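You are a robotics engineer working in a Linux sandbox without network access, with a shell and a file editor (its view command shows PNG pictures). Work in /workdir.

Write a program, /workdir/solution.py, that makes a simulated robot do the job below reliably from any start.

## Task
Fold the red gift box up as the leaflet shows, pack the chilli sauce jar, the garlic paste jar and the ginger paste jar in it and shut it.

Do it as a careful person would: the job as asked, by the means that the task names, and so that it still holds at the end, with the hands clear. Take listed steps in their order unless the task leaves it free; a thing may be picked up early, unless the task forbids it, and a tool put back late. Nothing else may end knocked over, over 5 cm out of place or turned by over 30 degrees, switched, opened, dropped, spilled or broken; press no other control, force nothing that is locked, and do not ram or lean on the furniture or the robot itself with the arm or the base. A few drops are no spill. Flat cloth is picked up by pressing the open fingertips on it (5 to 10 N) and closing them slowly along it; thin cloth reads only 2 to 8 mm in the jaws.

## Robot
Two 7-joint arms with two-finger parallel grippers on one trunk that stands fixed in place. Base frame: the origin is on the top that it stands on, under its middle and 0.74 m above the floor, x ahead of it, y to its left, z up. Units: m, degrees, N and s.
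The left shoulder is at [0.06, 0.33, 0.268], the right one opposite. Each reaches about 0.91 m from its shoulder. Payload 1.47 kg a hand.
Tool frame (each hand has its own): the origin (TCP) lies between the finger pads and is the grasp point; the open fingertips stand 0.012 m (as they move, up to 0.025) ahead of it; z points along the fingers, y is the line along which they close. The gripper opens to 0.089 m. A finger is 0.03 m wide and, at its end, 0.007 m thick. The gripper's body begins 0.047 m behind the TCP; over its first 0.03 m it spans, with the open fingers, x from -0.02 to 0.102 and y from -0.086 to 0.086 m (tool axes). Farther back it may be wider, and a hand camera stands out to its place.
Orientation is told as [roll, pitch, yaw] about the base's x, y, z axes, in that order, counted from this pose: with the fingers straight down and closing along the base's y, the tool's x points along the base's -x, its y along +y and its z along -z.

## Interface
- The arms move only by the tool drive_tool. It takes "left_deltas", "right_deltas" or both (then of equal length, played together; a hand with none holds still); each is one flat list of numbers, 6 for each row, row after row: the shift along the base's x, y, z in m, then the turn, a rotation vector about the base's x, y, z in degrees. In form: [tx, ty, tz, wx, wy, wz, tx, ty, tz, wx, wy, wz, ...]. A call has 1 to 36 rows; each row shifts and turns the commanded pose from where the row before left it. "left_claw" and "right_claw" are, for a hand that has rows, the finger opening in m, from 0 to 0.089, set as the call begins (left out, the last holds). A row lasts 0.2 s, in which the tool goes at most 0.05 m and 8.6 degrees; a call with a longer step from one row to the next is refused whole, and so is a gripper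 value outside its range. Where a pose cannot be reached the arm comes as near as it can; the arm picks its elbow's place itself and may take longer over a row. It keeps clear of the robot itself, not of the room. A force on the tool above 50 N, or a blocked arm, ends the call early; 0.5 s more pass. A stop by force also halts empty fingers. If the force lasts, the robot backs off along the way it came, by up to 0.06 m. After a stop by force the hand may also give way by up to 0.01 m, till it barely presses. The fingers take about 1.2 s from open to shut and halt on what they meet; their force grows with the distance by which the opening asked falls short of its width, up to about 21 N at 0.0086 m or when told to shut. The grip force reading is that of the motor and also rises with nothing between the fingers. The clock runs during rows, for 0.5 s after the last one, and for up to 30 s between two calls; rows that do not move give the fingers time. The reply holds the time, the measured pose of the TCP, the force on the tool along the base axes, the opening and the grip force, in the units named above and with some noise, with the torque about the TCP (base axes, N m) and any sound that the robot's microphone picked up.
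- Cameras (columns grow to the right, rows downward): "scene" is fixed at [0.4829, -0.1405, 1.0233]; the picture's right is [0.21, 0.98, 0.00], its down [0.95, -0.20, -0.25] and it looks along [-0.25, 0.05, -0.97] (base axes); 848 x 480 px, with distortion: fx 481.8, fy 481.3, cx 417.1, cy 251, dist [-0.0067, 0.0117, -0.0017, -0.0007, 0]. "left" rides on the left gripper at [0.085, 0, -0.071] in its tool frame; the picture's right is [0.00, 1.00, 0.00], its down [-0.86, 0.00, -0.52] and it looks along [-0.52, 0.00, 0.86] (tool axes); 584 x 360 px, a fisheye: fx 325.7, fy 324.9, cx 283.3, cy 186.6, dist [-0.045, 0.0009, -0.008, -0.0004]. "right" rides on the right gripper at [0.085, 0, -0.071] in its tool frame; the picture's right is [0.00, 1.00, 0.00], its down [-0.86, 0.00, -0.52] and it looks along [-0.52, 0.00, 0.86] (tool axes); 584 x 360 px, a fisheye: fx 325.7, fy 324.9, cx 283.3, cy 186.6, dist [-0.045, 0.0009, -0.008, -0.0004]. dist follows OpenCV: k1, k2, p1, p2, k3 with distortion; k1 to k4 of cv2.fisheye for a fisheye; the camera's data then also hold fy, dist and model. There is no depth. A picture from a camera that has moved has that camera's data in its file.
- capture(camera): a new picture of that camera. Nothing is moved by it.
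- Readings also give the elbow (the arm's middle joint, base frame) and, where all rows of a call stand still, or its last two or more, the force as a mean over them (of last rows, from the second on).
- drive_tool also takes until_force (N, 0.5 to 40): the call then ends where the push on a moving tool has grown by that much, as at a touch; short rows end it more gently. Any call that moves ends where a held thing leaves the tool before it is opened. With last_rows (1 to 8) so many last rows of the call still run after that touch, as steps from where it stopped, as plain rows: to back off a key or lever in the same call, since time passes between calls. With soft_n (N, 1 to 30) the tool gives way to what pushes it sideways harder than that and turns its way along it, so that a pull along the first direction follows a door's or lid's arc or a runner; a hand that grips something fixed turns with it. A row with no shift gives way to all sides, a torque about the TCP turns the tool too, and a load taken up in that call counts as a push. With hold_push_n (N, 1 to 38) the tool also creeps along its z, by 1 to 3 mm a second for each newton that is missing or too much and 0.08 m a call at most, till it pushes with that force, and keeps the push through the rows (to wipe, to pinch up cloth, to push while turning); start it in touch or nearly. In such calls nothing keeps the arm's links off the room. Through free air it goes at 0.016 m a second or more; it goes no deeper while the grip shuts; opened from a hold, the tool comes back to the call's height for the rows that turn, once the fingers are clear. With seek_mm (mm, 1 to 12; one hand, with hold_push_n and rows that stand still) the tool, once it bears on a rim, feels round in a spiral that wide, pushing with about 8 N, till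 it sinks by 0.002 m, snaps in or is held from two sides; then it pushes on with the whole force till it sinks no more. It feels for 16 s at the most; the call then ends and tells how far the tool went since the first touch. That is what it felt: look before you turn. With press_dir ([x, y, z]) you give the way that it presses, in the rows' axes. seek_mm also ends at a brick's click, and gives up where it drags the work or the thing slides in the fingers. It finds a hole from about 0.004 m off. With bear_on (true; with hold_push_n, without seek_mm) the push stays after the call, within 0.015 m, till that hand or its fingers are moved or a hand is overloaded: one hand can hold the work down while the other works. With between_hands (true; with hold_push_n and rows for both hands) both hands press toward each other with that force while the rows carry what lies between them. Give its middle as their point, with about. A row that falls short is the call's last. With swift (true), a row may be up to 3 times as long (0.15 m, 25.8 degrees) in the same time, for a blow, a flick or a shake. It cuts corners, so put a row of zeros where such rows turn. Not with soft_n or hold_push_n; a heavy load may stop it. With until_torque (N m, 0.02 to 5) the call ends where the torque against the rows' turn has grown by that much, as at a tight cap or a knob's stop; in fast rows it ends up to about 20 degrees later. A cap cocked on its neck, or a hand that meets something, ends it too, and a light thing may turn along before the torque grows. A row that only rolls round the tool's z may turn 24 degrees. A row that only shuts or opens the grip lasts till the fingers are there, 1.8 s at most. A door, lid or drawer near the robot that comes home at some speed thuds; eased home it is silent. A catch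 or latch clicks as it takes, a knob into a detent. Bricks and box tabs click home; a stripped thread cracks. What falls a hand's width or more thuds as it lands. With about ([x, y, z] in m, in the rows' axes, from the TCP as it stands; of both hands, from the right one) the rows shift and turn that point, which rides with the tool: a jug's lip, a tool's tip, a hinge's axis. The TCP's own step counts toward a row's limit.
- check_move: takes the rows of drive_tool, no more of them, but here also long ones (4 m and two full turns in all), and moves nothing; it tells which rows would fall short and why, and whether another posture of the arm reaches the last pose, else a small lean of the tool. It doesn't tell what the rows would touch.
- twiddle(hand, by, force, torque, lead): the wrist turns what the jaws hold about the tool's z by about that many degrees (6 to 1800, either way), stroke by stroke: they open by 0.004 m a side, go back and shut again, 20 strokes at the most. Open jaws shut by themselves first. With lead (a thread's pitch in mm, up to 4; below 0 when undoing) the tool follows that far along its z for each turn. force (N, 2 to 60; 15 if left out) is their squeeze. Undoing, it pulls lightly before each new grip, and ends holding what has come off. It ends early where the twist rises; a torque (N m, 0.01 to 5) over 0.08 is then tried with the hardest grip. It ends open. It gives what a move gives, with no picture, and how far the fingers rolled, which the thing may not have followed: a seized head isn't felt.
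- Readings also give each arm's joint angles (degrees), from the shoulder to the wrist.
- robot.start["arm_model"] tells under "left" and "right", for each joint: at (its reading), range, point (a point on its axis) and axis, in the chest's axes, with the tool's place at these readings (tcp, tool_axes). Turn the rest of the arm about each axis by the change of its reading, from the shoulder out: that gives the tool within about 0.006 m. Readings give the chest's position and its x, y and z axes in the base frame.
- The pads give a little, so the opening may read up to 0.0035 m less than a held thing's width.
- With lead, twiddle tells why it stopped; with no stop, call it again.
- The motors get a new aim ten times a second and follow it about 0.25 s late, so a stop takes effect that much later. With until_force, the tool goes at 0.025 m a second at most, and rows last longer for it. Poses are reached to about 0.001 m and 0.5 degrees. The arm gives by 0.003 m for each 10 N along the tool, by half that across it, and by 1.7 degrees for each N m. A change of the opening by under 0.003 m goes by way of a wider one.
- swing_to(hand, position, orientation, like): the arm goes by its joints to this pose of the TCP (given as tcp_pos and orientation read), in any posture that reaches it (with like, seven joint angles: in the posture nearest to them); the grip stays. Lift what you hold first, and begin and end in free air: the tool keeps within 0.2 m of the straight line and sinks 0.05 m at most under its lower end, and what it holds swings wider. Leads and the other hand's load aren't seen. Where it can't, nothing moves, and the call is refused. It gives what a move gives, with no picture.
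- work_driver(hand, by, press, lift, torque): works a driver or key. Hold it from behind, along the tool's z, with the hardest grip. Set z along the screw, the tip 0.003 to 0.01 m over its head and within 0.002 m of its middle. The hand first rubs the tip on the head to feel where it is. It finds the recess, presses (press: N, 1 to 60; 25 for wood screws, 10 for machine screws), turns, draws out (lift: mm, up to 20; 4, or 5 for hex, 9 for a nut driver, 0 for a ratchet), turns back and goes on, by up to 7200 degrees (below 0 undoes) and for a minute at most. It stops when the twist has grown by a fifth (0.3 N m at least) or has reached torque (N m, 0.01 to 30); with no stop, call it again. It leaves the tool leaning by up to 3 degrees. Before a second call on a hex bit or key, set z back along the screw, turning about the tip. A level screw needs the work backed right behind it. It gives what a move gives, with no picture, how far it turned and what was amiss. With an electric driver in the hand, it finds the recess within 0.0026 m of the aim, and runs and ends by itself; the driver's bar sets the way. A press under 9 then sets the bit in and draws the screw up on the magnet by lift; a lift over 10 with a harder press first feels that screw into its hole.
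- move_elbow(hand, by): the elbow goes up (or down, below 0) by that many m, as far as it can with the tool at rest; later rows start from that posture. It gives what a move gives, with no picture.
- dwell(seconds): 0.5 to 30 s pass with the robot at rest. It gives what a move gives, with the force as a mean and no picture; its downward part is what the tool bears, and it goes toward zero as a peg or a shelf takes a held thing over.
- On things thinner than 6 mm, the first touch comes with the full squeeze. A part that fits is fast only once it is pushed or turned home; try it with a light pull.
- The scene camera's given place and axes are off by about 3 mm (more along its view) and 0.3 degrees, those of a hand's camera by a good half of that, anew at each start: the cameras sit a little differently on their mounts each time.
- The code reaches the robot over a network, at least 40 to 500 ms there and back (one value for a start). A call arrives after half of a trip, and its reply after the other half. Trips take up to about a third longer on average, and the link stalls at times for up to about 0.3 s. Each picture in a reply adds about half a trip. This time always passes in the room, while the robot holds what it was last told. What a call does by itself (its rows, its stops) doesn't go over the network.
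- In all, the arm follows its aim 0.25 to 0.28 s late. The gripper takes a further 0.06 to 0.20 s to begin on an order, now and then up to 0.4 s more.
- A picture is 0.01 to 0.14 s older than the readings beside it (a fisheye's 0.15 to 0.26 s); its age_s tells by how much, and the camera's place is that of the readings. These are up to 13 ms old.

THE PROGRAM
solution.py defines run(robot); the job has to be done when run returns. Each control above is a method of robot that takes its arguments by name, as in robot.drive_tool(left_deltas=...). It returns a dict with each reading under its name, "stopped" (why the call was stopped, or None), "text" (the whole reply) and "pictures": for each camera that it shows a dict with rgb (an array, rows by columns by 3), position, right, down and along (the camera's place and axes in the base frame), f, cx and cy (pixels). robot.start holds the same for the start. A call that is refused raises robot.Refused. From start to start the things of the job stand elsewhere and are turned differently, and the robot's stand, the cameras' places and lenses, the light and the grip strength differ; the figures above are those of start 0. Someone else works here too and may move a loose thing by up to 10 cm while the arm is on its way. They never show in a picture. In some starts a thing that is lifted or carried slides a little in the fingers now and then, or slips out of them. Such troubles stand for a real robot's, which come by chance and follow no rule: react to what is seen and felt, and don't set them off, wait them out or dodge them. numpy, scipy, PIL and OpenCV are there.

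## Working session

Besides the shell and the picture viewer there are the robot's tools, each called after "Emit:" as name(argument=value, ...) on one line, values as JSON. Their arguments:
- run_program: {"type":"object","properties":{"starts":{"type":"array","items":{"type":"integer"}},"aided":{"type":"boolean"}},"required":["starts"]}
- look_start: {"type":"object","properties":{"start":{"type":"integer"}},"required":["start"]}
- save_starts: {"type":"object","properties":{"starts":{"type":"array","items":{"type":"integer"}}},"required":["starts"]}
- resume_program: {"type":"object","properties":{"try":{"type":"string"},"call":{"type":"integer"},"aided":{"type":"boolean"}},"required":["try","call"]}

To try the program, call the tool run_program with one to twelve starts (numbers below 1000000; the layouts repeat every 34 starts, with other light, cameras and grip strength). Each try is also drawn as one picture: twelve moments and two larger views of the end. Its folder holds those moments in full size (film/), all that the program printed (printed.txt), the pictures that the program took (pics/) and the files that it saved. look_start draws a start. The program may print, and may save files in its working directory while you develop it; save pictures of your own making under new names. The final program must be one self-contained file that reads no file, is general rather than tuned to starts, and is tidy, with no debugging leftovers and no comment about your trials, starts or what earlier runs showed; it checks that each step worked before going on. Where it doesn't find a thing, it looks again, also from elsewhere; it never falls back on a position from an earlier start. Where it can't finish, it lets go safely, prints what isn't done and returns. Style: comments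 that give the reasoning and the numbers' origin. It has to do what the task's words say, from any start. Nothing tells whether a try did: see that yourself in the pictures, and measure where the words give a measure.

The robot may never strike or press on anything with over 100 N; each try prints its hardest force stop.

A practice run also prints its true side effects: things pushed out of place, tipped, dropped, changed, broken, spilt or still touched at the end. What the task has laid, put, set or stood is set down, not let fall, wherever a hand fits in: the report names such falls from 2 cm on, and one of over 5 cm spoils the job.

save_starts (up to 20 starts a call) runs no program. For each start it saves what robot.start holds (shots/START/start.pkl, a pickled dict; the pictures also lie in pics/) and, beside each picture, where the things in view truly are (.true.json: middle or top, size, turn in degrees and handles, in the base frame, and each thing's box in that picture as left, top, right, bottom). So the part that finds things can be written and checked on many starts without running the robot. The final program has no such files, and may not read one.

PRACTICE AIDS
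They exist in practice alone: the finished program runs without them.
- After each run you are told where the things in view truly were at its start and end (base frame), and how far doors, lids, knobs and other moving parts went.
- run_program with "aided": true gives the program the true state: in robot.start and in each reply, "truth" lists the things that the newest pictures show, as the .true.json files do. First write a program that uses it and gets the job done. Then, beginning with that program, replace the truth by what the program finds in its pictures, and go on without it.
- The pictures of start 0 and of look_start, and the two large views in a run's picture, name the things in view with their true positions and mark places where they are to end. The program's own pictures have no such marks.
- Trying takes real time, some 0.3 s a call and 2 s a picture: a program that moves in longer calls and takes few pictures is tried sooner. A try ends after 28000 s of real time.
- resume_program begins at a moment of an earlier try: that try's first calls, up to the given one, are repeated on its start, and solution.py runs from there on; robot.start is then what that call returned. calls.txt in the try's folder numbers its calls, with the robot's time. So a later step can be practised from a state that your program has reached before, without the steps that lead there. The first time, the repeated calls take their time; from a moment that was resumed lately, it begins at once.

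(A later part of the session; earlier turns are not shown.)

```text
truly, parts that move: red gift box left front ear turns from 90 (shut) to 0 (open) degrees: -0 at the start, -22.9 to 170.7 on the way, 89.5 at the end; red gift box front wall turns from 90 (shut) to 0 (open) degrees: 0 at the start, -5.9 to 145 on the way, 83.5 at the end; red gift box left outer wall turns from 90 (shut) to 0 (open) degrees: -0 at the start, -0 to 90.5 on the way, 89.6 at the end; red gift box left wall top turns from 90 (shut) to 0 (open) degrees: 0 at the start, -0.7 to 90.5 on the way, 82.9 at the end; red gift box left inner wall turns from 90 (shut) to 0 (open) degrees: 0 at the start, -0.1 to 106.5 on the way, 96.6 at the end; red gift box right front ear turns from 90 (shut) to 0 (open) degrees: -0 at the start, -22.9 to 169.2 on the way, 89.5 at the end; red gift box right inner wall turns from 90 (shut) to 0 (open) degrees: 0 at the start, 0 to 122 on the way, 100.3 at the end; red gift box left back ear turns from 90 (shut) to 0 (open) degrees: 0 at the start, -28 to 168.6 on the way, 89.5 at the end
The box is folded, packed with the three jars and shut.

start 141: the program ran to its end; ended at 915 s after 517 calls; force stops 0; side effects: none; picture: runs/085_start141/film.png
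truly, at the start (base frame, m): red gift box middle [0.212, 0.105, 0.002], turned 91.0 degrees; chilli sauce jar middle [0.28, 0.383, 0.02], turned 51.0 degrees; red gift box inside top [0.208, 0.105, 0.003], turned 91.0 degrees; garlic paste jar middle [0.35, 0.283, 0.02], turned -99.0 degrees; ginger paste jar middle [0.252, -0.32, 0.02], turned 69.0 degrees; red gift box left front ear middle [0.301, -0.014, 0.002], turned to -0.0 degrees (shut 90.0, open 0.0); red gift box right front ear middle [0.297, 0.226, 0.002], turned to -0.0 degrees (shut 90.0, open 0.0); red gift box front wall middle [0.3, 0.106, 0.002], turned to 0.0 degrees (shut 90.0, open 0.0); red gift box right inner wall middle [0.208, 0.307, 0.002], turned to 0.0 degrees (shut 90.0, open 0.0); red gift box left outer wall middle [0.214, -0.026, 0.002], turned to -0.0 degrees (shut 90.0, open 0.0); red gift box left wall top middle [0.215, -0.062, 0.002], turned to 0.0 degrees (shut 90.0, open 0.0); red gift box left inner wall middle [0.215, -0.097, 0.002], turned to 0.0 degrees (shut 90.0, open 0.0); red gift box right wall top middle [0.209, 0.272, 0.002], turned to 0.0 degrees (shut 90.0, open 0.0); red gift box right outer wall middle [0.209, 0.236, 0.002], turned to -0.0 degrees (shut 90.0, open 0.0); red gift box left back ear middle [0.126, -0.017, 0.002], turned to 0.0 degrees (shut 90.0, open 0.0); red gift box right back ear middle [0.122, 0.223, 0.002], turned to 0.0 degrees (shut 90.0, open 0.0)
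truly, at the end (base frame, m): red gift box right wall top middle [0.243, 0.096, 0.067], turned to 80.1 degrees (shut 90.0, open 0.0); red gift box left wall top middle [0.236, -0.095, 0.067], turned to 83.4 degrees (shut 90.0, open 0.0); red gift box right front ear middle [0.278, 0.094, 0.035], turned to 89.5 degrees (shut 90.0, open 0.0); red gift box left front ear middle [0.272, -0.096, 0.035], turned to 89.5 degrees (shut 90.0, open 0.0); red gift box right lid wing middle [0.241, 0.088, 0.04], turned to 88.1 degrees (shut 90.0, open 0.0); red gift box right outer wall middle [0.243, 0.099, 0.034], turned to 89.7 degrees (shut 90.0, open 0.0); red gift box right inner wall middle [0.243, 0.092, 0.036], turned to 100.1 degrees (shut 90.0, open 0.0); red gift box left lid wing middle [0.236, -0.087, 0.04], turned to 88.7 degrees (shut 90.0, open 0.0); red gift box left outer wall middle [0.236, -0.098, 0.034], turned to 89.6 degrees (shut 90.0, open 0.0); red gift box left inner wall middle [0.237, -0.091, 0.035], turned to 96.2 degrees (shut 90.0, open 0.0); red gift box front wall middle [0.3, -0.002, 0.034], turned to 83.5 degrees (shut 90.0, open 0.0); red gift box lid middle [0.239, 0.0, 0.064], turned to 91.2 degrees (shut 90.0, open 0.0); red gift box tuck flap middle [0.294, -0.001, 0.033], turned to 88.2 degrees (shut 90.0, open 0.0); red gift box back wall middle [0.184, 0.002, 0.034], turned to 91.2 degrees (shut 90.0, open 0.0)
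truly, parts that move: red gift box left front ear turns from 90 (shut) to 0 (open) degrees: -0 at the start, -28 to 170.7 on the way, 89.5 at the end; red gift box right front ear turns from 90 (shut) to 0 (open) degrees: -0 at the start, -28 to 169.1 on the way, 89.5 at the end; red gift box front wall turns from 90 (shut) to 0 (open) degrees: 0 at the start, -4.4 to 147.4 on the way, 83.5 at the end; red gift box right inner wall turns from 90 (shut) to 0 (open) degrees: 0 at the start, 0 to 110.5 on the way, 100.1 at the end; red gift box left outer wall turns from 90 (shut) to 0 (open) degrees: -0 at the start, -0 to 90.5 on the way, 89.6 at the end; red gift box left wall top turns from 90 (shut) to 0 (open) degrees: 0 at the start, 0 to 91.1 on the way, 83.4 at the end; red gift box left inner wall turns from 90 (shut) to 0 (open) degrees: 0 at the start, 0 to 108.2 on the way, 96.2 at the end; red gift box right wall top turns from 90 (shut) to 0 (open) degrees: 0 at the start, -0.4 to 82 on the way, 80.1 at the end
The box is folded, packed with the three jars and shut.

start 142: the program ran to its end; ended at 1000 s after 535 calls; force stops 0; side effects: none; picture: runs/085_start142/film.png
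truly, at the start (base frame, m): red gift box middle [0.284, -0.133, 0.002], turned 108.0 degrees; chilli sauce jar middle [0.285, 0.204, 0.02], turned 124.0 degrees; red gift box inside top [0.28, -0.134, 0.003], turned 108.0 degrees; garlic paste jar middle [0.127, 0.213, 0.02], turned 170.0 degrees; ginger paste jar middle [0.308, -0.416, 0.02], turned -93.0 degrees; red gift box right front ear middle [0.331, 0.008, 0.002], turned to -0.0 degrees (shut 90.0, open 0.0); red gift box left inner wall middle [0.345, -0.326, 0.002], turned to 0.0 degrees (shut 90.0, open 0.0); red gift box left wall top middle [0.335, -0.292, 0.002], turned to 0.0 degrees (shut 90.0, open 0.0); red gift box right wall top middle [0.234, 0.026, 0.002], turned to 0.0 degrees (shut 90.0, open 0.0); red gift box left front ear middle [0.404, -0.221, 0.002], turned to -0.0 degrees (shut 90.0, open 0.0); red gift box right outer wall middle [0.245, -0.008, 0.002], turned to -0.0 degrees (shut 90.0, open 0.0); red gift box right inner wall middle [0.223, 0.06, 0.002], turned to 0.0 degrees (shut 90.0, open 0.0); red gift box left outer wall middle [0.324, -0.258, 0.002], turned to -0.0 degrees (shut 90.0, open 0.0); red gift box front wall middle [0.369, -0.106, 0.002], turned to 0.0 degrees (shut 90.0, open 0.0); red gift box left back ear middle [0.237, -0.274, 0.002], turned to 0.0 degrees (shut 90.0, open 0.0); red gift box right back ear middle [0.164, -0.045, 0.002], turned to 0.0 degrees (shut 90.0, open 0.0)
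truly, at the end (base frame, m): red gift box right wall top middle [0.244, 0.093, 0.067], turned to 81.6 degrees (shut 90.0, open 0.0); red gift box left wall top middle [0.24, -0.097, 0.067], turned to 81.2 degrees (shut 90.0, open 0.0); red gift box left front ear middle [0.275, -0.098, 0.035], turned to 89.5 degrees (shut 90.0, open 0.0); red gift box right front ear middle [0.28, 0.093, 0.035], turned to 89.5 degrees (shut 90.0, open 0.0); red gift box right lid wing middle [0.243, 0.086, 0.04], turned to 88.1 degrees (shut 90.0, open 0.0); red gift box left lid wing middle [0.239, -0.089, 0.04], turned to 88.8 degrees (shut 90.0, open 0.0); red gift box right outer wall middle [0.245, 0.097, 0.034], turned to 89.7 degrees (shut 90.0, open 0.0); red gift box right inner wall middle [0.244, 0.09, 0.036], turned to 98.7 degrees (shut 90.0, open 0.0); red gift box left outer wall middle [0.24, -0.1, 0.034], turned to 89.7 degrees (shut 90.0, open 0.0); red gift box left inner wall middle [0.24, -0.093, 0.036], turned to 98.4 degrees (shut 90.0, open 0.0); red gift box front wall middle [0.302, -0.003, 0.034], turned to 83.4 degrees (shut 90.0, open 0.0); red gift box tuck flap middle [0.296, -0.003, 0.033], turned to 88.5 degrees (shut 90.0, open 0.0); red gift box lid middle [0.242, -0.002, 0.064], turned to 91.0 degrees (shut 90.0, open 0.0)
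truly, parts that move: red gift box right front ear turns from 90 (shut) to 0 (open) degrees: -0 at the start, -22.9 to 171.1 on the way, 89.5 at the end; red gift box left inner wall turns from 90 (shut) to 0 (open) degrees: 0 at the start, 0 to 109.5 on the way, 98.4 at the end; red gift box left wall top turns from 90 (shut) to 0 (open) degrees: 0 at the start, 0 to 91.2 on the way, 81.2 at the end; red gift box right wall top turns from 90 (shut) to 0 (open) degrees: 0 at the start, -0.5 to 82.3 on the way, 81.6 at the end; red gift box left front ear turns from 90 (shut) to 0 (open) degrees: -0 at the start, -22.9 to 168 on the way, 89.5 at the end; red gift box right outer wall turns from 90 (shut) to 0 (open) degrees: -0 at the start, -0.2 to 90.4 on the way, 89.7 at the end; red gift box right inner wall turns from 90 (shut) to 0 (open) degrees: 0 at the start, 0 to 121.2 on the way, 98.7 at the end; red gift box left outer wall turns from 90 (shut) to 0 (open) degrees: -0 at the start, -0 to 90.5 on the way, 89.7 at the end
clear the table: the jar is no longer where it was
The box is folded, packed with the three jars and shut.

start 143: the program ran to its end; ended at 839 s after 490 calls; force stops 1, the hardest at 50 N; side effects: none; picture: runs/085_start143/film.png
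truly, at the start (base frame, m): red gift box middle [0.271, 0.104, 0.002], turned 108.0 degrees; chilli sauce jar middle [0.332, 0.442, 0.02], turned 41.0 degrees; red gift box inside top [0.267, 0.103, 0.003], turned 108.0 degrees; garlic paste jar middle [0.227, 0.437, 0.02], turned 171.0 degrees; ginger paste jar middle [0.085, -0.189, 0.02], turned -48.0 degrees; red gift box left front ear middle [0.392, 0.018, 0.002], turned to -0.0 degrees (shut 90.0, open 0.0); red gift box left outer wall middle [0.312, -0.02, 0.002], turned to -0.0 degrees (shut 90.0, open 0.0); red gift box left wall top middle [0.323, -0.054, 0.002], turned to 0.0 degrees (shut 90.0, open 0.0); red gift box front wall middle [0.355, 0.132, 0.002], turned to 0.0 degrees (shut 90.0, open 0.0); red gift box left inner wall middle [0.335, -0.088, 0.002], turned to 0.0 degrees (shut 90.0, open 0.0); red gift box left back ear middle [0.226, -0.037, 0.002], turned to 0.0 degrees (shut 90.0, open 0.0); red gift box right front ear middle [0.316, 0.246, 0.002], turned to -0.0 degrees (shut 90.0, open 0.0); red gift box back wall middle [0.186, 0.076, 0.002], turned to -0.0 degrees (shut 90.0, open 0.0); red gift box right outer wall middle [0.23, 0.228, 0.002], turned to -0.0 degrees (shut 90.0, open 0.0); red gift box right inner wall middle [0.207, 0.296, 0.002], turned to 0.0 degrees (shut 90.0, open 0.0); red gift box left lid wing middle [0.138, -0.057, 0.002], turned to 0.0 degrees (shut 90.0, open 0.0)
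truly, at the end (base frame, m): red gift box right wall top middle [0.251, 0.095, 0.067], turned to 81.1 degrees (shut 90.0, open 0.0); red gift box left wall top middle [0.248, -0.095, 0.067], turned to 84.3 degrees (shut 90.0, open 0.0); red gift box right lid wing middle [0.25, 0.088, 0.041], turned to 88.0 degrees (shut 90.0, open 0.0); red gift box left lid wing middle [0.247, -0.088, 0.041], turned to 88.0 degrees (shut 90.0, open 0.0); red gift box right outer wall middle [0.251, 0.098, 0.034], turned to 89.7 degrees (shut 90.0, open 0.0); red gift box right inner wall middle [0.251, 0.092, 0.036], turned to 99.2 degrees (shut 90.0, open 0.0); red gift box left outer wall middle [0.248, -0.098, 0.034], turned to 89.6 degrees (shut 90.0, open 0.0); red gift box left inner wall middle [0.248, -0.092, 0.035], turned to 96.0 degrees (shut 90.0, open 0.0); red gift box lid middle [0.249, 0.0, 0.065], turned to 90.7 degrees (shut 90.0, open 0.0); red gift box front wall middle [0.307, -0.001, 0.034], turned to 87.4 degrees (shut 90.0, open 0.0); red gift box tuck flap middle [0.303, -0.001, 0.034], turned to 88.9 degrees (shut 90.0, open 0.0)
truly, parts that move: red gift box left front ear turns from 90 (shut) to 0 (open) degrees: -0 at the start, -20.6 to 170.8 on the way, 89.5 at the end; red gift box left outer wall turns from 90 (shut) to 0 (open) degrees: -0 at the start, -0 to 90.4 on the way, 89.6 at the end; red gift box left wall top turns from 90 (shut) to 0 (open) degrees: 0 at the start, 0 to 90.2 on the way, 84.3 at the end; red gift box front wall turns from 90 (shut) to 0 (open) degrees: 0 at the start, -5.2 to 144.2 on the way, 87.4 at the end; red gift box left inner wall turns from 90 (shut) to 0 (open) degrees: 0 at the start, 0 to 109.8 on the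 way, 96 at the end; red gift box left back ear turns from 90 (shut) to 0 (open) degrees: 0 at the start, -28 to 167.1 on the way, 89.5 at the end; red gift box right front ear turns from 90 (shut) to 0 (open) degrees: -0 at the start, -20.6 to 170.3 on the way, 89.5 at the end; red gift box back wall turns from 90 (shut) to 0 (open) degrees: -0 at the start, -0 to 149.4 on the way, 91.2 at the end
crease the front wall: stopped in row 4 (left hand): the force on the tool passed its limit at 50 N (the readings are from after the stop); the commanded pose is now the measured one
The box is folded, packed with the three jars and shut.

start 144: the program ran to its end; ended at 985 s after 562 calls; force stops 0; side effects: none; picture: runs/085_start144/film.png
truly, at the start (base frame, m): red gift box middle [0.21, 0.101, 0.002], turned 105.0 degrees; chilli sauce jar middle [0.237, 0.387, 0.02], turned 160.0 degrees; red gift box inside top [0.206, 0.1, 0.003], turned 105.0 degrees; garlic paste jar middle [0.357, 0.287, 0.02], turned -81.0 degrees; ginger paste jar middle [0.132, -0.2, 0.02], turned -107.0 degrees; red gift box left front ear middle [0.325, 0.008, 0.002], turned to -0.0 degrees (shut 90.0, open 0.0); red gift box front wall middle [0.296, 0.124, 0.002], turned to 0.0 degrees (shut 90.0, open 0.0); red gift box left outer wall middle [0.243, -0.025, 0.002], turned to -0.0 degrees (shut 90.0, open 0.0); red gift box left wall top middle [0.253, -0.06, 0.002], turned to 0.0 degrees (shut 90.0, open 0.0); red gift box left inner wall middle [0.262, -0.094, 0.002], turned to 0.0 degrees (shut 90.0, open 0.0); red gift box right front ear middle [0.264, 0.24, 0.002], turned to -0.0 degrees (shut 90.0, open 0.0); red gift box left back ear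 middle [0.156, -0.037, 0.002], turned to 0.0 degrees (shut 90.0, open 0.0); red gift box right inner wall middle [0.158, 0.297, 0.002], turned to 0.0 degrees (shut 90.0, open 0.0); red gift box back wall middle [0.124, 0.079, 0.002], turned to -0.0 degrees (shut 90.0, open 0.0); red gift box right outer wall middle [0.177, 0.228, 0.002], turned to -0.0 degrees (shut 90.0, open 0.0); red gift box right wall top middle [0.167, 0.263, 0.002], turned to 0.0 degrees (shut 90.0, open 0.0)
truly, at the end (base frame, m): red gift box middle [0.249, 0.003, 0.002], turned 91.0 degrees; red gift box right wall top middle [0.247, 0.098, 0.067], turned to 81.3 degrees (shut 90.0, open 0.0); red gift box left wall top middle [0.25, -0.092, 0.067], turned to 82.8 degrees (shut 90.0, open 0.0); red gift box right front ear middle [0.282, 0.099, 0.035], turned to 89.5 degrees (shut 90.0, open 0.0); red gift box left front ear middle [0.285, -0.091, 0.035], turned to 89.5 degrees (shut 90.0, open 0.0); red gift box right lid wing middle [0.246, 0.091, 0.04], turned to 88.7 degrees (shut 90.0, open 0.0); red gift box left lid wing middle [0.249, -0.084, 0.04], turned to 88.7 degrees (shut 90.0, open 0.0); red gift box left outer wall middle [0.25, -0.095, 0.034], turned to 89.6 degrees (shut 90.0, open 0.0); red gift box right outer wall middle [0.247, 0.102, 0.034], turned to 89.6 degrees (shut 90.0, open 0.0); red gift box right inner wall middle [0.247, 0.095, 0.036], turned to 98.4 degrees (shut 90.0, open 0.0); red gift box left inner wall middle [0.25, -0.088, 0.035], turned to 96.9 degrees (shut 90.0, open 0.0); red gift box front wall middle [0.309, 0.004, 0.034], turned to 83.5 degrees (shut 90.0, open 0.0); red gift box lid middle [0.249, 0.003, 0.064], turned to 91.1 degrees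 (shut 90.0, open 0.0); red gift box tuck flap middle [0.303, 0.004, 0.033], turned to 88.3 degrees (shut 90.0, open 0.0); red gift box back wall middle [0.193, 0.002, 0.034], turned to 91.2 degrees (shut 90.0, open 0.0)
truly, parts that move: red gift box left front ear turns from 90 (shut) to 0 (open) degrees: -0 at the start, -35.7 to 171.2 on the way, 89.5 at the end; red gift box front wall turns from 90 (shut) to 0 (open) degrees: 0 at the start, -4.6 to 149.2 on the way, 83.5 at the end; red gift box left outer wall turns from 90 (shut) to 0 (open) degrees: -0 at the start, -0 to 90.4 on the way, 89.6 at the end; red gift box left wall top turns from 90 (shut) to 0 (open) degrees: 0 at the start, -0.7 to 91.9 on the way, 82.8 at the end; red gift box left inner wall turns from 90 (shut) to 0 (open) degrees: 0 at the start, -0.1 to 110.2 on the way, 96.9 at the end; red gift box right front ear turns from 90 (shut) to 0 (open) degrees: -0 at the start, -35.7 to 170.8 on the way, 89.5 at the end; red gift box left back ear turns from 90 (shut) to 0 (open) degrees: 0 at the start, -23.2 to 167.1 on the way, 89.5 at the end; red gift box right inner wall turns from 90 (shut) to 0 (open) degrees: 0 at the start, 0 to 121 on the way, 98.4 at the end
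The box is folded, packed with the three jars and shut.

start 145: the program ran to its end; ended at 916 s after 509 calls; force stops 0; side effects: none; picture: runs/085_start145/film.png
truly, at the start (base frame, m): red gift box middle [0.174, -0.034, 0.002], turned 51.0 degrees; chilli sauce jar middle [0.291, 0.341, 0.02], turned 14.0 degrees; red gift box inside top [0.17, -0.031, 0.003], turned 51.0 degrees; garlic paste jar middle [0.342, 0.253, 0.02], turned -56.0 degrees; ginger paste jar middle [0.274, -0.328, 0.02], turned 33.0 degrees; red gift box right inner wall middle [0.299, 0.124, 0.002], turned to 0.0 degrees (shut 90.0, open 0.0); red gift box front wall middle [0.243, -0.089, 0.002], turned to 0.0 degrees (shut 90.0, open 0.0); red gift box right front ear middle [0.317, 0.005, 0.002], turned to -0.0 degrees (shut 90.0, open 0.0); red gift box right wall top middle [0.277, 0.097, 0.002], turned to 0.0 degrees (shut 90.0, open 0.0); red gift box right outer wall middle [0.255, 0.069, 0.002], turned to -0.0 degrees (shut 90.0, open 0.0); red gift box left front ear middle [0.167, -0.182, 0.002], turned to -0.0 degrees (shut 90.0, open 0.0); red gift box right back ear middle [0.18, 0.115, 0.002], turned to 0.0 degrees (shut 90.0, open 0.0); red gift box left outer wall middle [0.092, -0.136, 0.002], turned to -0.0 degrees (shut 90.0, open 0.0)
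truly, at the end (base frame, m): red gift box right wall top middle [0.245, 0.097, 0.067], turned to 80.0 degrees (shut 90.0, open 0.0); red gift box left wall top middle [0.239, -0.093, 0.067], turned to 87.7 degrees (shut 90.0, open 0.0); red gift box right front ear middle [0.279, 0.096, 0.034], turned to 89.7 degrees (shut 90.0, open 0.0); red gift box left front ear middle [0.273, -0.094, 0.034], turned to 89.6 degrees (shut 90.0, open 0.0); red gift box right lid wing middle [0.244, 0.09, 0.041], turned to 88.0 degrees (shut 90.0, open 0.0); red gift box right outer wall middle [0.246, 0.1, 0.034], turned to 89.7 degrees (shut 90.0, open 0.0); red gift box right inner wall middle [0.245, 0.094, 0.036], turned to 100.3 degrees (shut 90.0, open 0.0); red gift box left lid wing middle [0.239, -0.086, 0.041], turned to 88.0 degrees (shut 90.0, open 0.0); red gift box left outer wall middle [0.239, -0.097, 0.034], turned to 89.6 degrees (shut 90.0, open 0.0); red gift box left inner wall middle [0.239, -0.09, 0.035], turned to 92.7 degrees (shut 90.0, open 0.0); red gift box front wall middle [0.301, 0.0, 0.034], turned to 85.6 degrees (shut 90.0, open 0.0); red gift box lid middle [0.242, 0.002, 0.065], turned to 90.9 degrees (shut 90.0, open 0.0); red gift box tuck flap middle [0.296, 0.0, 0.033], turned to 88.6 degrees (shut 90.0, open 0.0); red gift box back wall middle [0.187, 0.004, 0.034], turned to 91.2 degrees (shut 90.0, open 0.0)
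truly, parts that move: red gift box right inner wall turns from 90 (shut) to 0 (open) degrees: 0 at the start, 0 to 120.6 on the way, 100.3 at the end; red gift box front wall turns from 90 (shut) to 0 (open) degrees: 0 at the start, -4.3 to 141.3 on the way, 85.6 at the end; red gift box right front ear turns from 90 (shut) to 0 (open) degrees: -0 at the start, -13.2 to 170.9 on the way, 89.7 at the end; red gift box right wall top turns from 90 (shut) to 0 (open) degrees: 0 at the start, -0.5 to 80.4 on the way, 80 at the end; red gift box right outer wall turns from 90 (shut) to 0 (open) degrees: -0 at the start, -0.1 to 90.4 on the way, 89.7 at the end; red gift box left front ear turns from 90 (shut) to 0 (open) degrees: -0 at the start, -13.2 to 170.9 on the way, 89.6 at the end; red gift box right back ear turns from 90 (shut) to 0 (open) degrees: 0 at the start, -27.5 to 165.2 on the way, 89.5 at the end; red gift box left outer wall turns from 90 (shut) to 0 (open) degrees: -0 at the start, -0 to 90.4 on the way, 89.6 at the end
The box is folded, packed with the three jars and shut.

start 146: the program ran to its end; ended at 867 s after 523 calls; force stops 0; side effects: none; picture: runs/085_start146/film.png
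truly, at the start (base frame, m): red gift box middle [0.259, -0.089, 0.002], turned 118.0 degrees; chilli sauce jar middle [0.34, 0.157, 0.02], turned -45.0 degrees; red gift box inside top [0.256, -0.091, 0.003], turned 118.0 degrees; garlic paste jar middle [0.158, 0.197, 0.02], turned -174.0 degrees; ginger paste jar middle [0.171, -0.427, 0.02], turned -36.0 degrees; red gift box right front ear middle [0.282, 0.058, 0.002], turned to -0.0 degrees (shut 90.0, open 0.0); red gift box front wall middle [0.338, -0.048, 0.002], turned to 0.0 degrees (shut 90.0, open 0.0); red gift box left inner wall middle [0.353, -0.268, 0.002], turned to 0.0 degrees (shut 90.0, open 0.0); red gift box left wall top middle [0.336, -0.237, 0.002], turned to 0.0 degrees (shut 90.0, open 0.0); red gift box left outer wall middle [0.32, -0.205, 0.002], turned to -0.0 degrees (shut 90.0, open 0.0); red gift box left back ear middle [0.237, -0.236, 0.002], turned to 0.0 degrees (shut 90.0, open 0.0); red gift box left front ear middle [0.393, -0.155, 0.002], turned to -0.0 degrees (shut 90.0, open 0.0); red gift box right outer wall middle [0.199, 0.027, 0.002], turned to -0.0 degrees (shut 90.0, open 0.0); red gift box right wall top middle [0.182, 0.059, 0.002], turned to 0.0 degrees (shut 90.0, open 0.0); red gift box left lid wing middle [0.154, -0.269, 0.002], turned to 0.0 degrees (shut 90.0, open 0.0); red gift box right inner wall middle [0.166, 0.09, 0.002], turned to 0.0 degrees (shut 90.0, open 0.0)
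truly, at the end (base frame, m): red gift box right wall top middle [0.25, 0.096, 0.067], turned to 81.7 degrees (shut 90.0, open 0.0); red gift box left wall top middle [0.242, -0.094, 0.067], turned to 88.0 degrees (shut 90.0, open 0.0); red gift box right front ear middle [0.285, 0.095, 0.035], turned to 89.5 degrees (shut 90.0, open 0.0); red gift box left front ear middle [0.276, -0.095, 0.035], turned to 89.6 degrees (shut 90.0, open 0.0); red gift box right lid wing middle [0.249, 0.089, 0.04], turned to 88.0 degrees (shut 90.0, open 0.0); red gift box right outer wall middle [0.25, 0.1, 0.034], turned to 89.7 degrees (shut 90.0, open 0.0); red gift box right inner wall middle [0.25, 0.093, 0.036], turned to 98.6 degrees (shut 90.0, open 0.0); red gift box left lid wing middle [0.241, -0.086, 0.04], turned to 88.0 degrees (shut 90.0, open 0.0); red gift box left outer wall middle [0.242, -0.097, 0.034], turned to 89.6 degrees (shut 90.0, open 0.0); red gift box left inner wall middle [0.242, -0.091, 0.035], turned to 92.4 degrees (shut 90.0, open 0.0); red gift box front wall middle [0.305, -0.001, 0.034], turned to 84.6 degrees (shut 90.0, open 0.0); red gift box lid middle [0.246, 0.001, 0.064], turned to 91.2 degrees (shut 90.0, open 0.0); red gift box tuck flap middle [0.3, -0.001, 0.033], turned to 88.3 degrees (shut 90.0, open 0.0); red gift box back wall middle [0.19, 0.004, 0.034], turned to 91.2 degrees (shut 90.0, open 0.0)
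truly, parts that move: red gift box right front ear turns from 90 (shut) to 0 (open) degrees: -0 at the start, -24 to 169.3 on the way, 89.5 at the end; red gift box front wall turns from 90 (shut) to 0 (open) degrees: 0 at the start, -5.3 to 145.4 on the way, 84.6 at the end; red gift box left inner wall turns from 90 (shut) to 0 (open) degrees: 0 at the start, 0 to 106.7 on the way, 92.4 at the end; red gift box left wall top turns from 90 (shut) to 0 (open) degrees: 0 at the start, 0 to 91.1 on the way, 88 at the end; red gift box left outer wall turns from 90 (shut) to 0 (open) degrees: -0 at the start, -0 to 90.4 on the way, 89.6 at the end; red gift box left back ear turns from 90 (shut) to 0 (open) degrees: 0 at the start, -26.4 to 166.7 on the way, 89.5 at the end; red gift box left front ear turns from 90 (shut) to 0 (open) degrees: -0 at the start, -24 to 172 on the way, 89.6 at the end; red gift box right outer wall turns from 90 (shut) to 0 (open) degrees: -0 at the start, -0.2 to 90.4 on the way, 89.7 at the end
The box is folded, packed with the three jars and shut.

start 147: the program ran to its end; ended at 872 s after 523 calls; force stops 0; side effects: none; picture: runs/085_start147/film.png
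truly, at the start (base frame, m): red gift box middle [0.241, -0.053, 0.002], turned 81.0 degrees; chilli sauce jar middle [0.181, 0.286, 0.02], turned 131.0 degrees; red gift box inside top [0.237, -0.052, 0.003], turned 81.0 degrees; garlic paste jar middle [0.329, 0.294, 0.02], turned 149.0 degrees; ginger paste jar middle [0.164, -0.561, 0.02], turned 145.0 degrees; red gift box left front ear middle [0.31, -0.185, 0.002], turned to -0.0 degrees (shut 90.0, open 0.0); red gift box right front ear middle [0.346, 0.053, 0.002], turned to -0.0 degrees (shut 90.0, open 0.0); red gift box right inner wall middle [0.271, 0.147, 0.002], turned to 0.0 degrees (shut 90.0, open 0.0); red gift box front wall middle [0.329, -0.066, 0.002], turned to 0.0 degrees (shut 90.0, open 0.0); red gift box right wall top middle [0.266, 0.112, 0.002], turned to 0.0 degrees (shut 90.0, open 0.0); red gift box left outer wall middle [0.222, -0.183, 0.002], turned to -0.0 degrees (shut 90.0, open 0.0); red gift box left wall top middle [0.217, -0.218, 0.002], turned to 0.0 degrees (shut 90.0, open 0.0); red gift box left inner wall middle [0.211, -0.253, 0.002], turned to 0.0 degrees (shut 90.0, open 0.0); red gift box right outer wall middle [0.261, 0.076, 0.002], turned to -0.0 degrees (shut 90.0, open 0.0); red gift box left back ear middle [0.137, -0.159, 0.002], turned to 0.0 degrees (shut 90.0, open 0.0); red gift box right back ear middle [0.172, 0.079, 0.002], turned to 0.0 degrees (shut 90.0, open 0.0)
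truly, at the end (base frame, m): red gift box right wall top middle [0.244, 0.096, 0.067], turned to 82.2 degrees (shut 90.0, open 0.0); red gift box left wall top middle [0.241, -0.094, 0.067], turned to 86.4 degrees (shut 90.0, open 0.0); red gift box right lid wing middle [0.243, 0.089, 0.04], turned to 88.0 degrees (shut 90.0, open 0.0); red gift box left lid wing middle [0.24, -0.087, 0.04], turned to 88.0 degrees (shut 90.0, open 0.0); red gift box right outer wall middle [0.244, 0.099, 0.034], turned to 89.7 degrees (shut 90.0, open 0.0); red gift box right inner wall middle [0.244, 0.093, 0.035], turned to 98.2 degrees (shut 90.0, open 0.0); red gift box left outer wall middle [0.241, -0.098, 0.034], turned to 89.6 degrees (shut 90.0, open 0.0); red gift box left inner wall middle [0.241, -0.091, 0.035], turned to 94.0 degrees (shut 90.0, open 0.0); red gift box front wall middle [0.3, 0.0, 0.034], turned to 88.0 degrees (shut 90.0, open 0.0); red gift box lid middle [0.242, 0.001, 0.064], turned to 91.1 degrees (shut 90.0, open 0.0); red gift box tuck flap middle [0.296, 0.0, 0.033], turned to 88.4 degrees (shut 90.0, open 0.0)
truly, parts that move: red gift box left front ear turns from 90 (shut) to 0 (open) degrees: -0 at the start, -24.9 to 171.9 on the way, 89.5 at the end; red gift box right front ear turns from 90 (shut) to 0 (open) degrees: -0 at the start, -24.9 to 169.1 on the way, 89.5 at the end; red gift box right inner wall turns from 90 (shut) to 0 (open) degrees: 0 at the start, 0 to 122.5 on the way, 98.2 at the end; red gift box front wall turns from 90 (shut) to 0 (open) degrees: 0 at the start, -2.6 to 145.7 on the way, 88 at the end; red gift box right wall top turns from 90 (shut) to 0 (open) degrees: 0 at the start, -0.5 to 85.1 on the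 way, 82.2 at the end; red gift box left outer wall turns from 90 (shut) to 0 (open) degrees: -0 at the start, -0 to 90.4 on the way, 89.6 at the end; red gift box left wall top turns from 90 (shut) to 0 (open) degrees: 0 at the start, 0 to 91.4 on the way, 86.4 at the end; red gift box left inner wall turns from 90 (shut) to 0 (open) degrees: 0 at the start, 0 to 109.7 on the way, 94 at the end
The box is folded, packed with the three jars and shut.

start 148: the program ran to its end; ended at 812 s after 497 calls; force stops 0; side effects: none; picture: runs/085_start148/film.png
truly, at the start (base frame, m): red gift box middle [0.219, -0.043, 0.002], turned 60.0 degrees; chilli sauce jar middle [0.256, 0.339, 0.02], turned 80.0 degrees; red gift box inside top [0.215, -0.041, 0.003], turned 60.0 degrees; garlic paste jar middle [0.296, 0.213, 0.02], turned -113.0 degrees; ginger paste jar middle [0.28, -0.372, 0.02], turned -31.0 degrees; red gift box front wall middle [0.295, -0.088, 0.002], turned to 0.0 degrees (shut 90.0, open 0.0); red gift box right inner wall middle [0.32, 0.132, 0.002], turned to 0.0 degrees (shut 90.0, open 0.0); red gift box left front ear middle [0.234, -0.191, 0.002], turned to -0.0 degrees (shut 90.0, open 0.0); red gift box right wall top middle [0.302, 0.101, 0.002], turned to 0.0 degrees (shut 90.0, open 0.0); red gift box right front ear middle [0.355, 0.017, 0.002], turned to -0.0 degrees (shut 90.0, open 0.0); red gift box right outer wall middle [0.284, 0.07, 0.002], turned to -0.0 degrees (shut 90.0, open 0.0); red gift box left outer wall middle [0.153, -0.156, 0.002], turned to -0.0 degrees (shut 90.0, open 0.0); red gift box left wall top middle [0.135, -0.187, 0.002], turned to 0.0 degrees (shut 90.0, open 0.0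); red gift box right back ear middle [0.203, 0.105, 0.002], turned to 0.0 degrees (shut 90.0, open 0.0); red gift box left inner wall middle [0.117, -0.218, 0.002], turned to 0.0 degrees (shut 90.0, open 0.0); red gift box back wall middle [0.141, 0.002, 0.002], turned to -0.0 degrees (shut 90.0, open 0.0)
truly, at the end (base frame, m): red gift box left wall top middle [0.247, -0.096, 0.067], turned to 80.6 degrees (shut 90.0, open 0.0); red gift box right wall top middle [0.246, 0.094, 0.067], turned to 79.5 degrees (shut 90.0, open 0.0); red gift box left front ear middle [0.282, -0.096, 0.035], turned to 89.5 degrees (shut 90.0, open 0.0); red gift box right front ear middle [0.281, 0.094, 0.035], turned to 89.5 degrees (shut 90.0, open 0.0); red gift box left lid wing middle [0.246, -0.089, 0.041], turned to 88.8 degrees (shut 90.0, open 0.0); red gift box left outer wall middle [0.247, -0.1, 0.034], turned to 89.7 degrees (shut 90.0, open 0.0); red gift box right lid wing middle [0.245, 0.087, 0.041], turned to 88.1 degrees (shut 90.0, open 0.0); red gift box left inner wall middle [0.247, -0.093, 0.036], turned to 99.0 degrees (shut 90.0, open 0.0); red gift box right outer wall middle [0.246, 0.097, 0.034], turned to 89.7 degrees (shut 90.0, open 0.0); red gift box right inner wall middle [0.246, 0.091, 0.036], turned to 100.7 degrees (shut 90.0, open 0.0); red gift box front wall middle [0.307, -0.001, 0.034], turned to 83.3 degrees (shut 90.0, open 0.0); red gift box lid middle [0.246, -0.001, 0.065], turned to 90.7 degrees (shut 90.0, open 0.0); red gift box tuck flap middle [0.301, -0.001, 0.034], turned to 88.7 degrees (shut 90.0, open 0.0); red gift box back wall middle [0.191, -0.002, 0.034], turned to 91.2 degrees (shut 90.0, open 0.0)
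truly, parts that move: red gift box front wall turns from 90 (shut) to 0 (open) degrees: 0 at the start, -5.1 to 144.1 on the way, 83.3 at the end; red gift box right inner wall turns from 90 (shut) to 0 (open) degrees: 0 at the start, 0 to 113.2 on the way, 100.7 at the end; red gift box left front ear turns from 90 (shut) to 0 (open) degrees: -0 at the start, -20.4 to 171.5 on the way, 89.5 at the end; red gift box right wall top turns from 90 (shut) to 0 (open) degrees: 0 at the start, -0.4 to 79.9 on the way, 79.5 at the end; red gift box right front ear turns from 90 (shut) to 0 (open) degrees: -0 at the start, -20.4 to 170.3 on the way, 89.5 at the end; red gift box right outer wall turns from 90 (shut) to 0 (open) degrees: -0 at the start, -0.2 to 90.4 on the way, 89.7 at the end; red gift box left outer wall turns from 90 (shut) to 0 (open) degrees: -0 at the start, -0 to 90.5 on the way, 89.7 at the end; red gift box left wall top turns from 90 (shut) to 0 (open) degrees: 0 at the start, 0 to 90.2 on the way, 80.6 at the end
The box is folded, packed with the three jars and shut.

start 189: the program ran to its end; ended at 923 s after 523 calls; force stops 0; side effects: none; picture: runs/085_start189/film.png
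truly, at the start (base frame, m): red gift box middle [0.191, 0.081, 0.002], turned 96.0 degrees; chilli sauce jar middle [-0.005, 0.228, 0.021], turned 168.0 degrees; red gift box inside top [0.187, 0.08, 0.003], turned 96.0 degrees; garlic paste jar middle [0.187, 0.428, 0.02], turned 148.0 degrees; ginger paste jar middle [0.064, -0.205, 0.02], turned -26.0 degrees; red gift box front wall middle [0.279, 0.089, 0.002], turned to -0.0 degrees (shut 90.0, open 0.0); red gift box left front ear middle [0.29, -0.03, 0.002], turned to 0.0 degrees (shut 90.0, open 0.0); red gift box right front ear middle [0.266, 0.209, 0.002], turned to -0.0 degrees (shut 90.0, open 0.0); red gift box left outer wall middle [0.204, -0.05, 0.002], turned to 0.0 degrees (shut 90.0, open 0.0); red gift box left wall top middle [0.207, -0.085, 0.002], turned to -0.0 degrees (shut 90.0, open 0.0); red gift box right outer wall middle [0.178, 0.211, 0.002], turned to 0.0 degrees (shut 90.0, open 0.0); red gift box left inner wall middle [0.211, -0.121, 0.002], turned to -0.0 degrees (shut 90.0, open 0.0); red gift box right wall top middle [0.174, 0.247, 0.002], turned to -0.0 degrees (shut 90.0, open 0.0); red gift box back wall middle [0.102, 0.072, 0.002], turned to -0.0 degrees (shut 90.0, open 0.0); red gift box left back ear middle [0.116, -0.048, 0.002], turned to 0.0 degrees (shut 90.0, open 0.0); red gift box right inner wall middle [0.171, 0.282, 0.002], turned to -0.0 degrees (shut 90.0, open 0.0)
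truly, at the end (base frame, m): red gift box middle [0.249, -0.001, 0.002], turned 88.0 degrees; red gift box right wall top middle [0.253, 0.094, 0.067], turned to 81.9 degrees (shut 90.0, open 0.0); red gift box left wall top middle [0.245, -0.096, 0.067], turned to 82.7 degrees (shut 90.0, open 0.0); red gift box right front ear middle [0.288, 0.093, 0.035], turned to 89.5 degrees (shut 90.0, open 0.0); red gift box left front ear middle [0.28, -0.097, 0.035], turned to 89.5 degrees (shut 90.0, open 0.0); red gift box right lid wing middle [0.248, 0.087, 0.04], turned to 88.5 degrees (shut 90.0, open 0.0); red gift box right outer wall middle [0.253, 0.098, 0.034], turned to 89.6 degrees (shut 90.0, open 0.0); red gift box right inner wall middle [0.253, 0.091, 0.036], turned to 97.9 degrees (shut 90.0, open 0.0); red gift box left lid wing middle [0.241, -0.088, 0.04], turned to 88.7 degrees (shut 90.0, open 0.0); red gift box left outer wall middle [0.245, -0.099, 0.034], turned to 89.6 degrees (shut 90.0, open 0.0); red gift box left inner wall middle [0.245, -0.092, 0.035], turned to 97.0 degrees (shut 90.0, open 0.0); red gift box front wall middle [0.309, -0.003, 0.034], turned to 83.5 degrees (shut 90.0, open 0.0); red gift box lid middle [0.245, -0.001, 0.064], turned to 93.7 degrees (shut 90.0, open 0.0); red gift box tuck flap middle [0.301, -0.003, 0.033], turned to 85.5 degrees (shut 90.0, open 0.0); red gift box back wall middle [0.191, 0.002, 0.034], turned to 88.5 degrees (shut 90.0, open 0.0)
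truly, parts that move: red gift box front wall turns from 90 (shut) to 0 (open) degrees: -0 at the start, -5.7 to 148.9 on the way, 83.5 at the end; red gift box left front ear turns from 90 (shut) to 0 (open) degrees: 0 at the start, -34.5 to 169.9 on the way, 89.5 at the end; red gift box right front ear turns from 90 (shut) to 0 (open) degrees: -0 at the start, -34.5 to 168.1 on the way, 89.5 at the end; red gift box left outer wall turns from 90 (shut) to 0 (open) degrees: 0 at the start, 0 to 90.4 on the way, 89.6 at the end; red gift box left wall top turns from 90 (shut) to 0 (open) degrees: -0 at the start, -0 to 91.3 on the way, 82.7 at the end; red gift box right outer wall turns from 90 (shut) to 0 (open) degrees: 0 at the start, -0.1 to 90.4 on the way, 89.6 at the end; red gift box left inner wall turns from 90 (shut) to 0 (open) degrees: -0 at the start, -0 to 108 on the way, 97 at the end; red gift box right wall top turns from 90 (shut) to 0 (open) degrees: -0 at the start, -0.4 to 85.4 on the way, 81.9 at the end
The box is folded, packed with the three jars and shut.
```

```bash
cd /workdir && cp solution.py w/final_085.py && ls runs/085_start189 runs/085_start189/film | head -40
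```

```text
runs/085_start189:
calls.txt
film
film.png
pics
printed.txt
solution.py

runs/085_start189/film:
00_0s.png
01_67s.png
02_107s.png
03_191s.png
04_346s.png
05_462s.png
06_518s.png
07_621s.png
08_721s.png
09_837s.png
10_886s.png
11_923s.png
```

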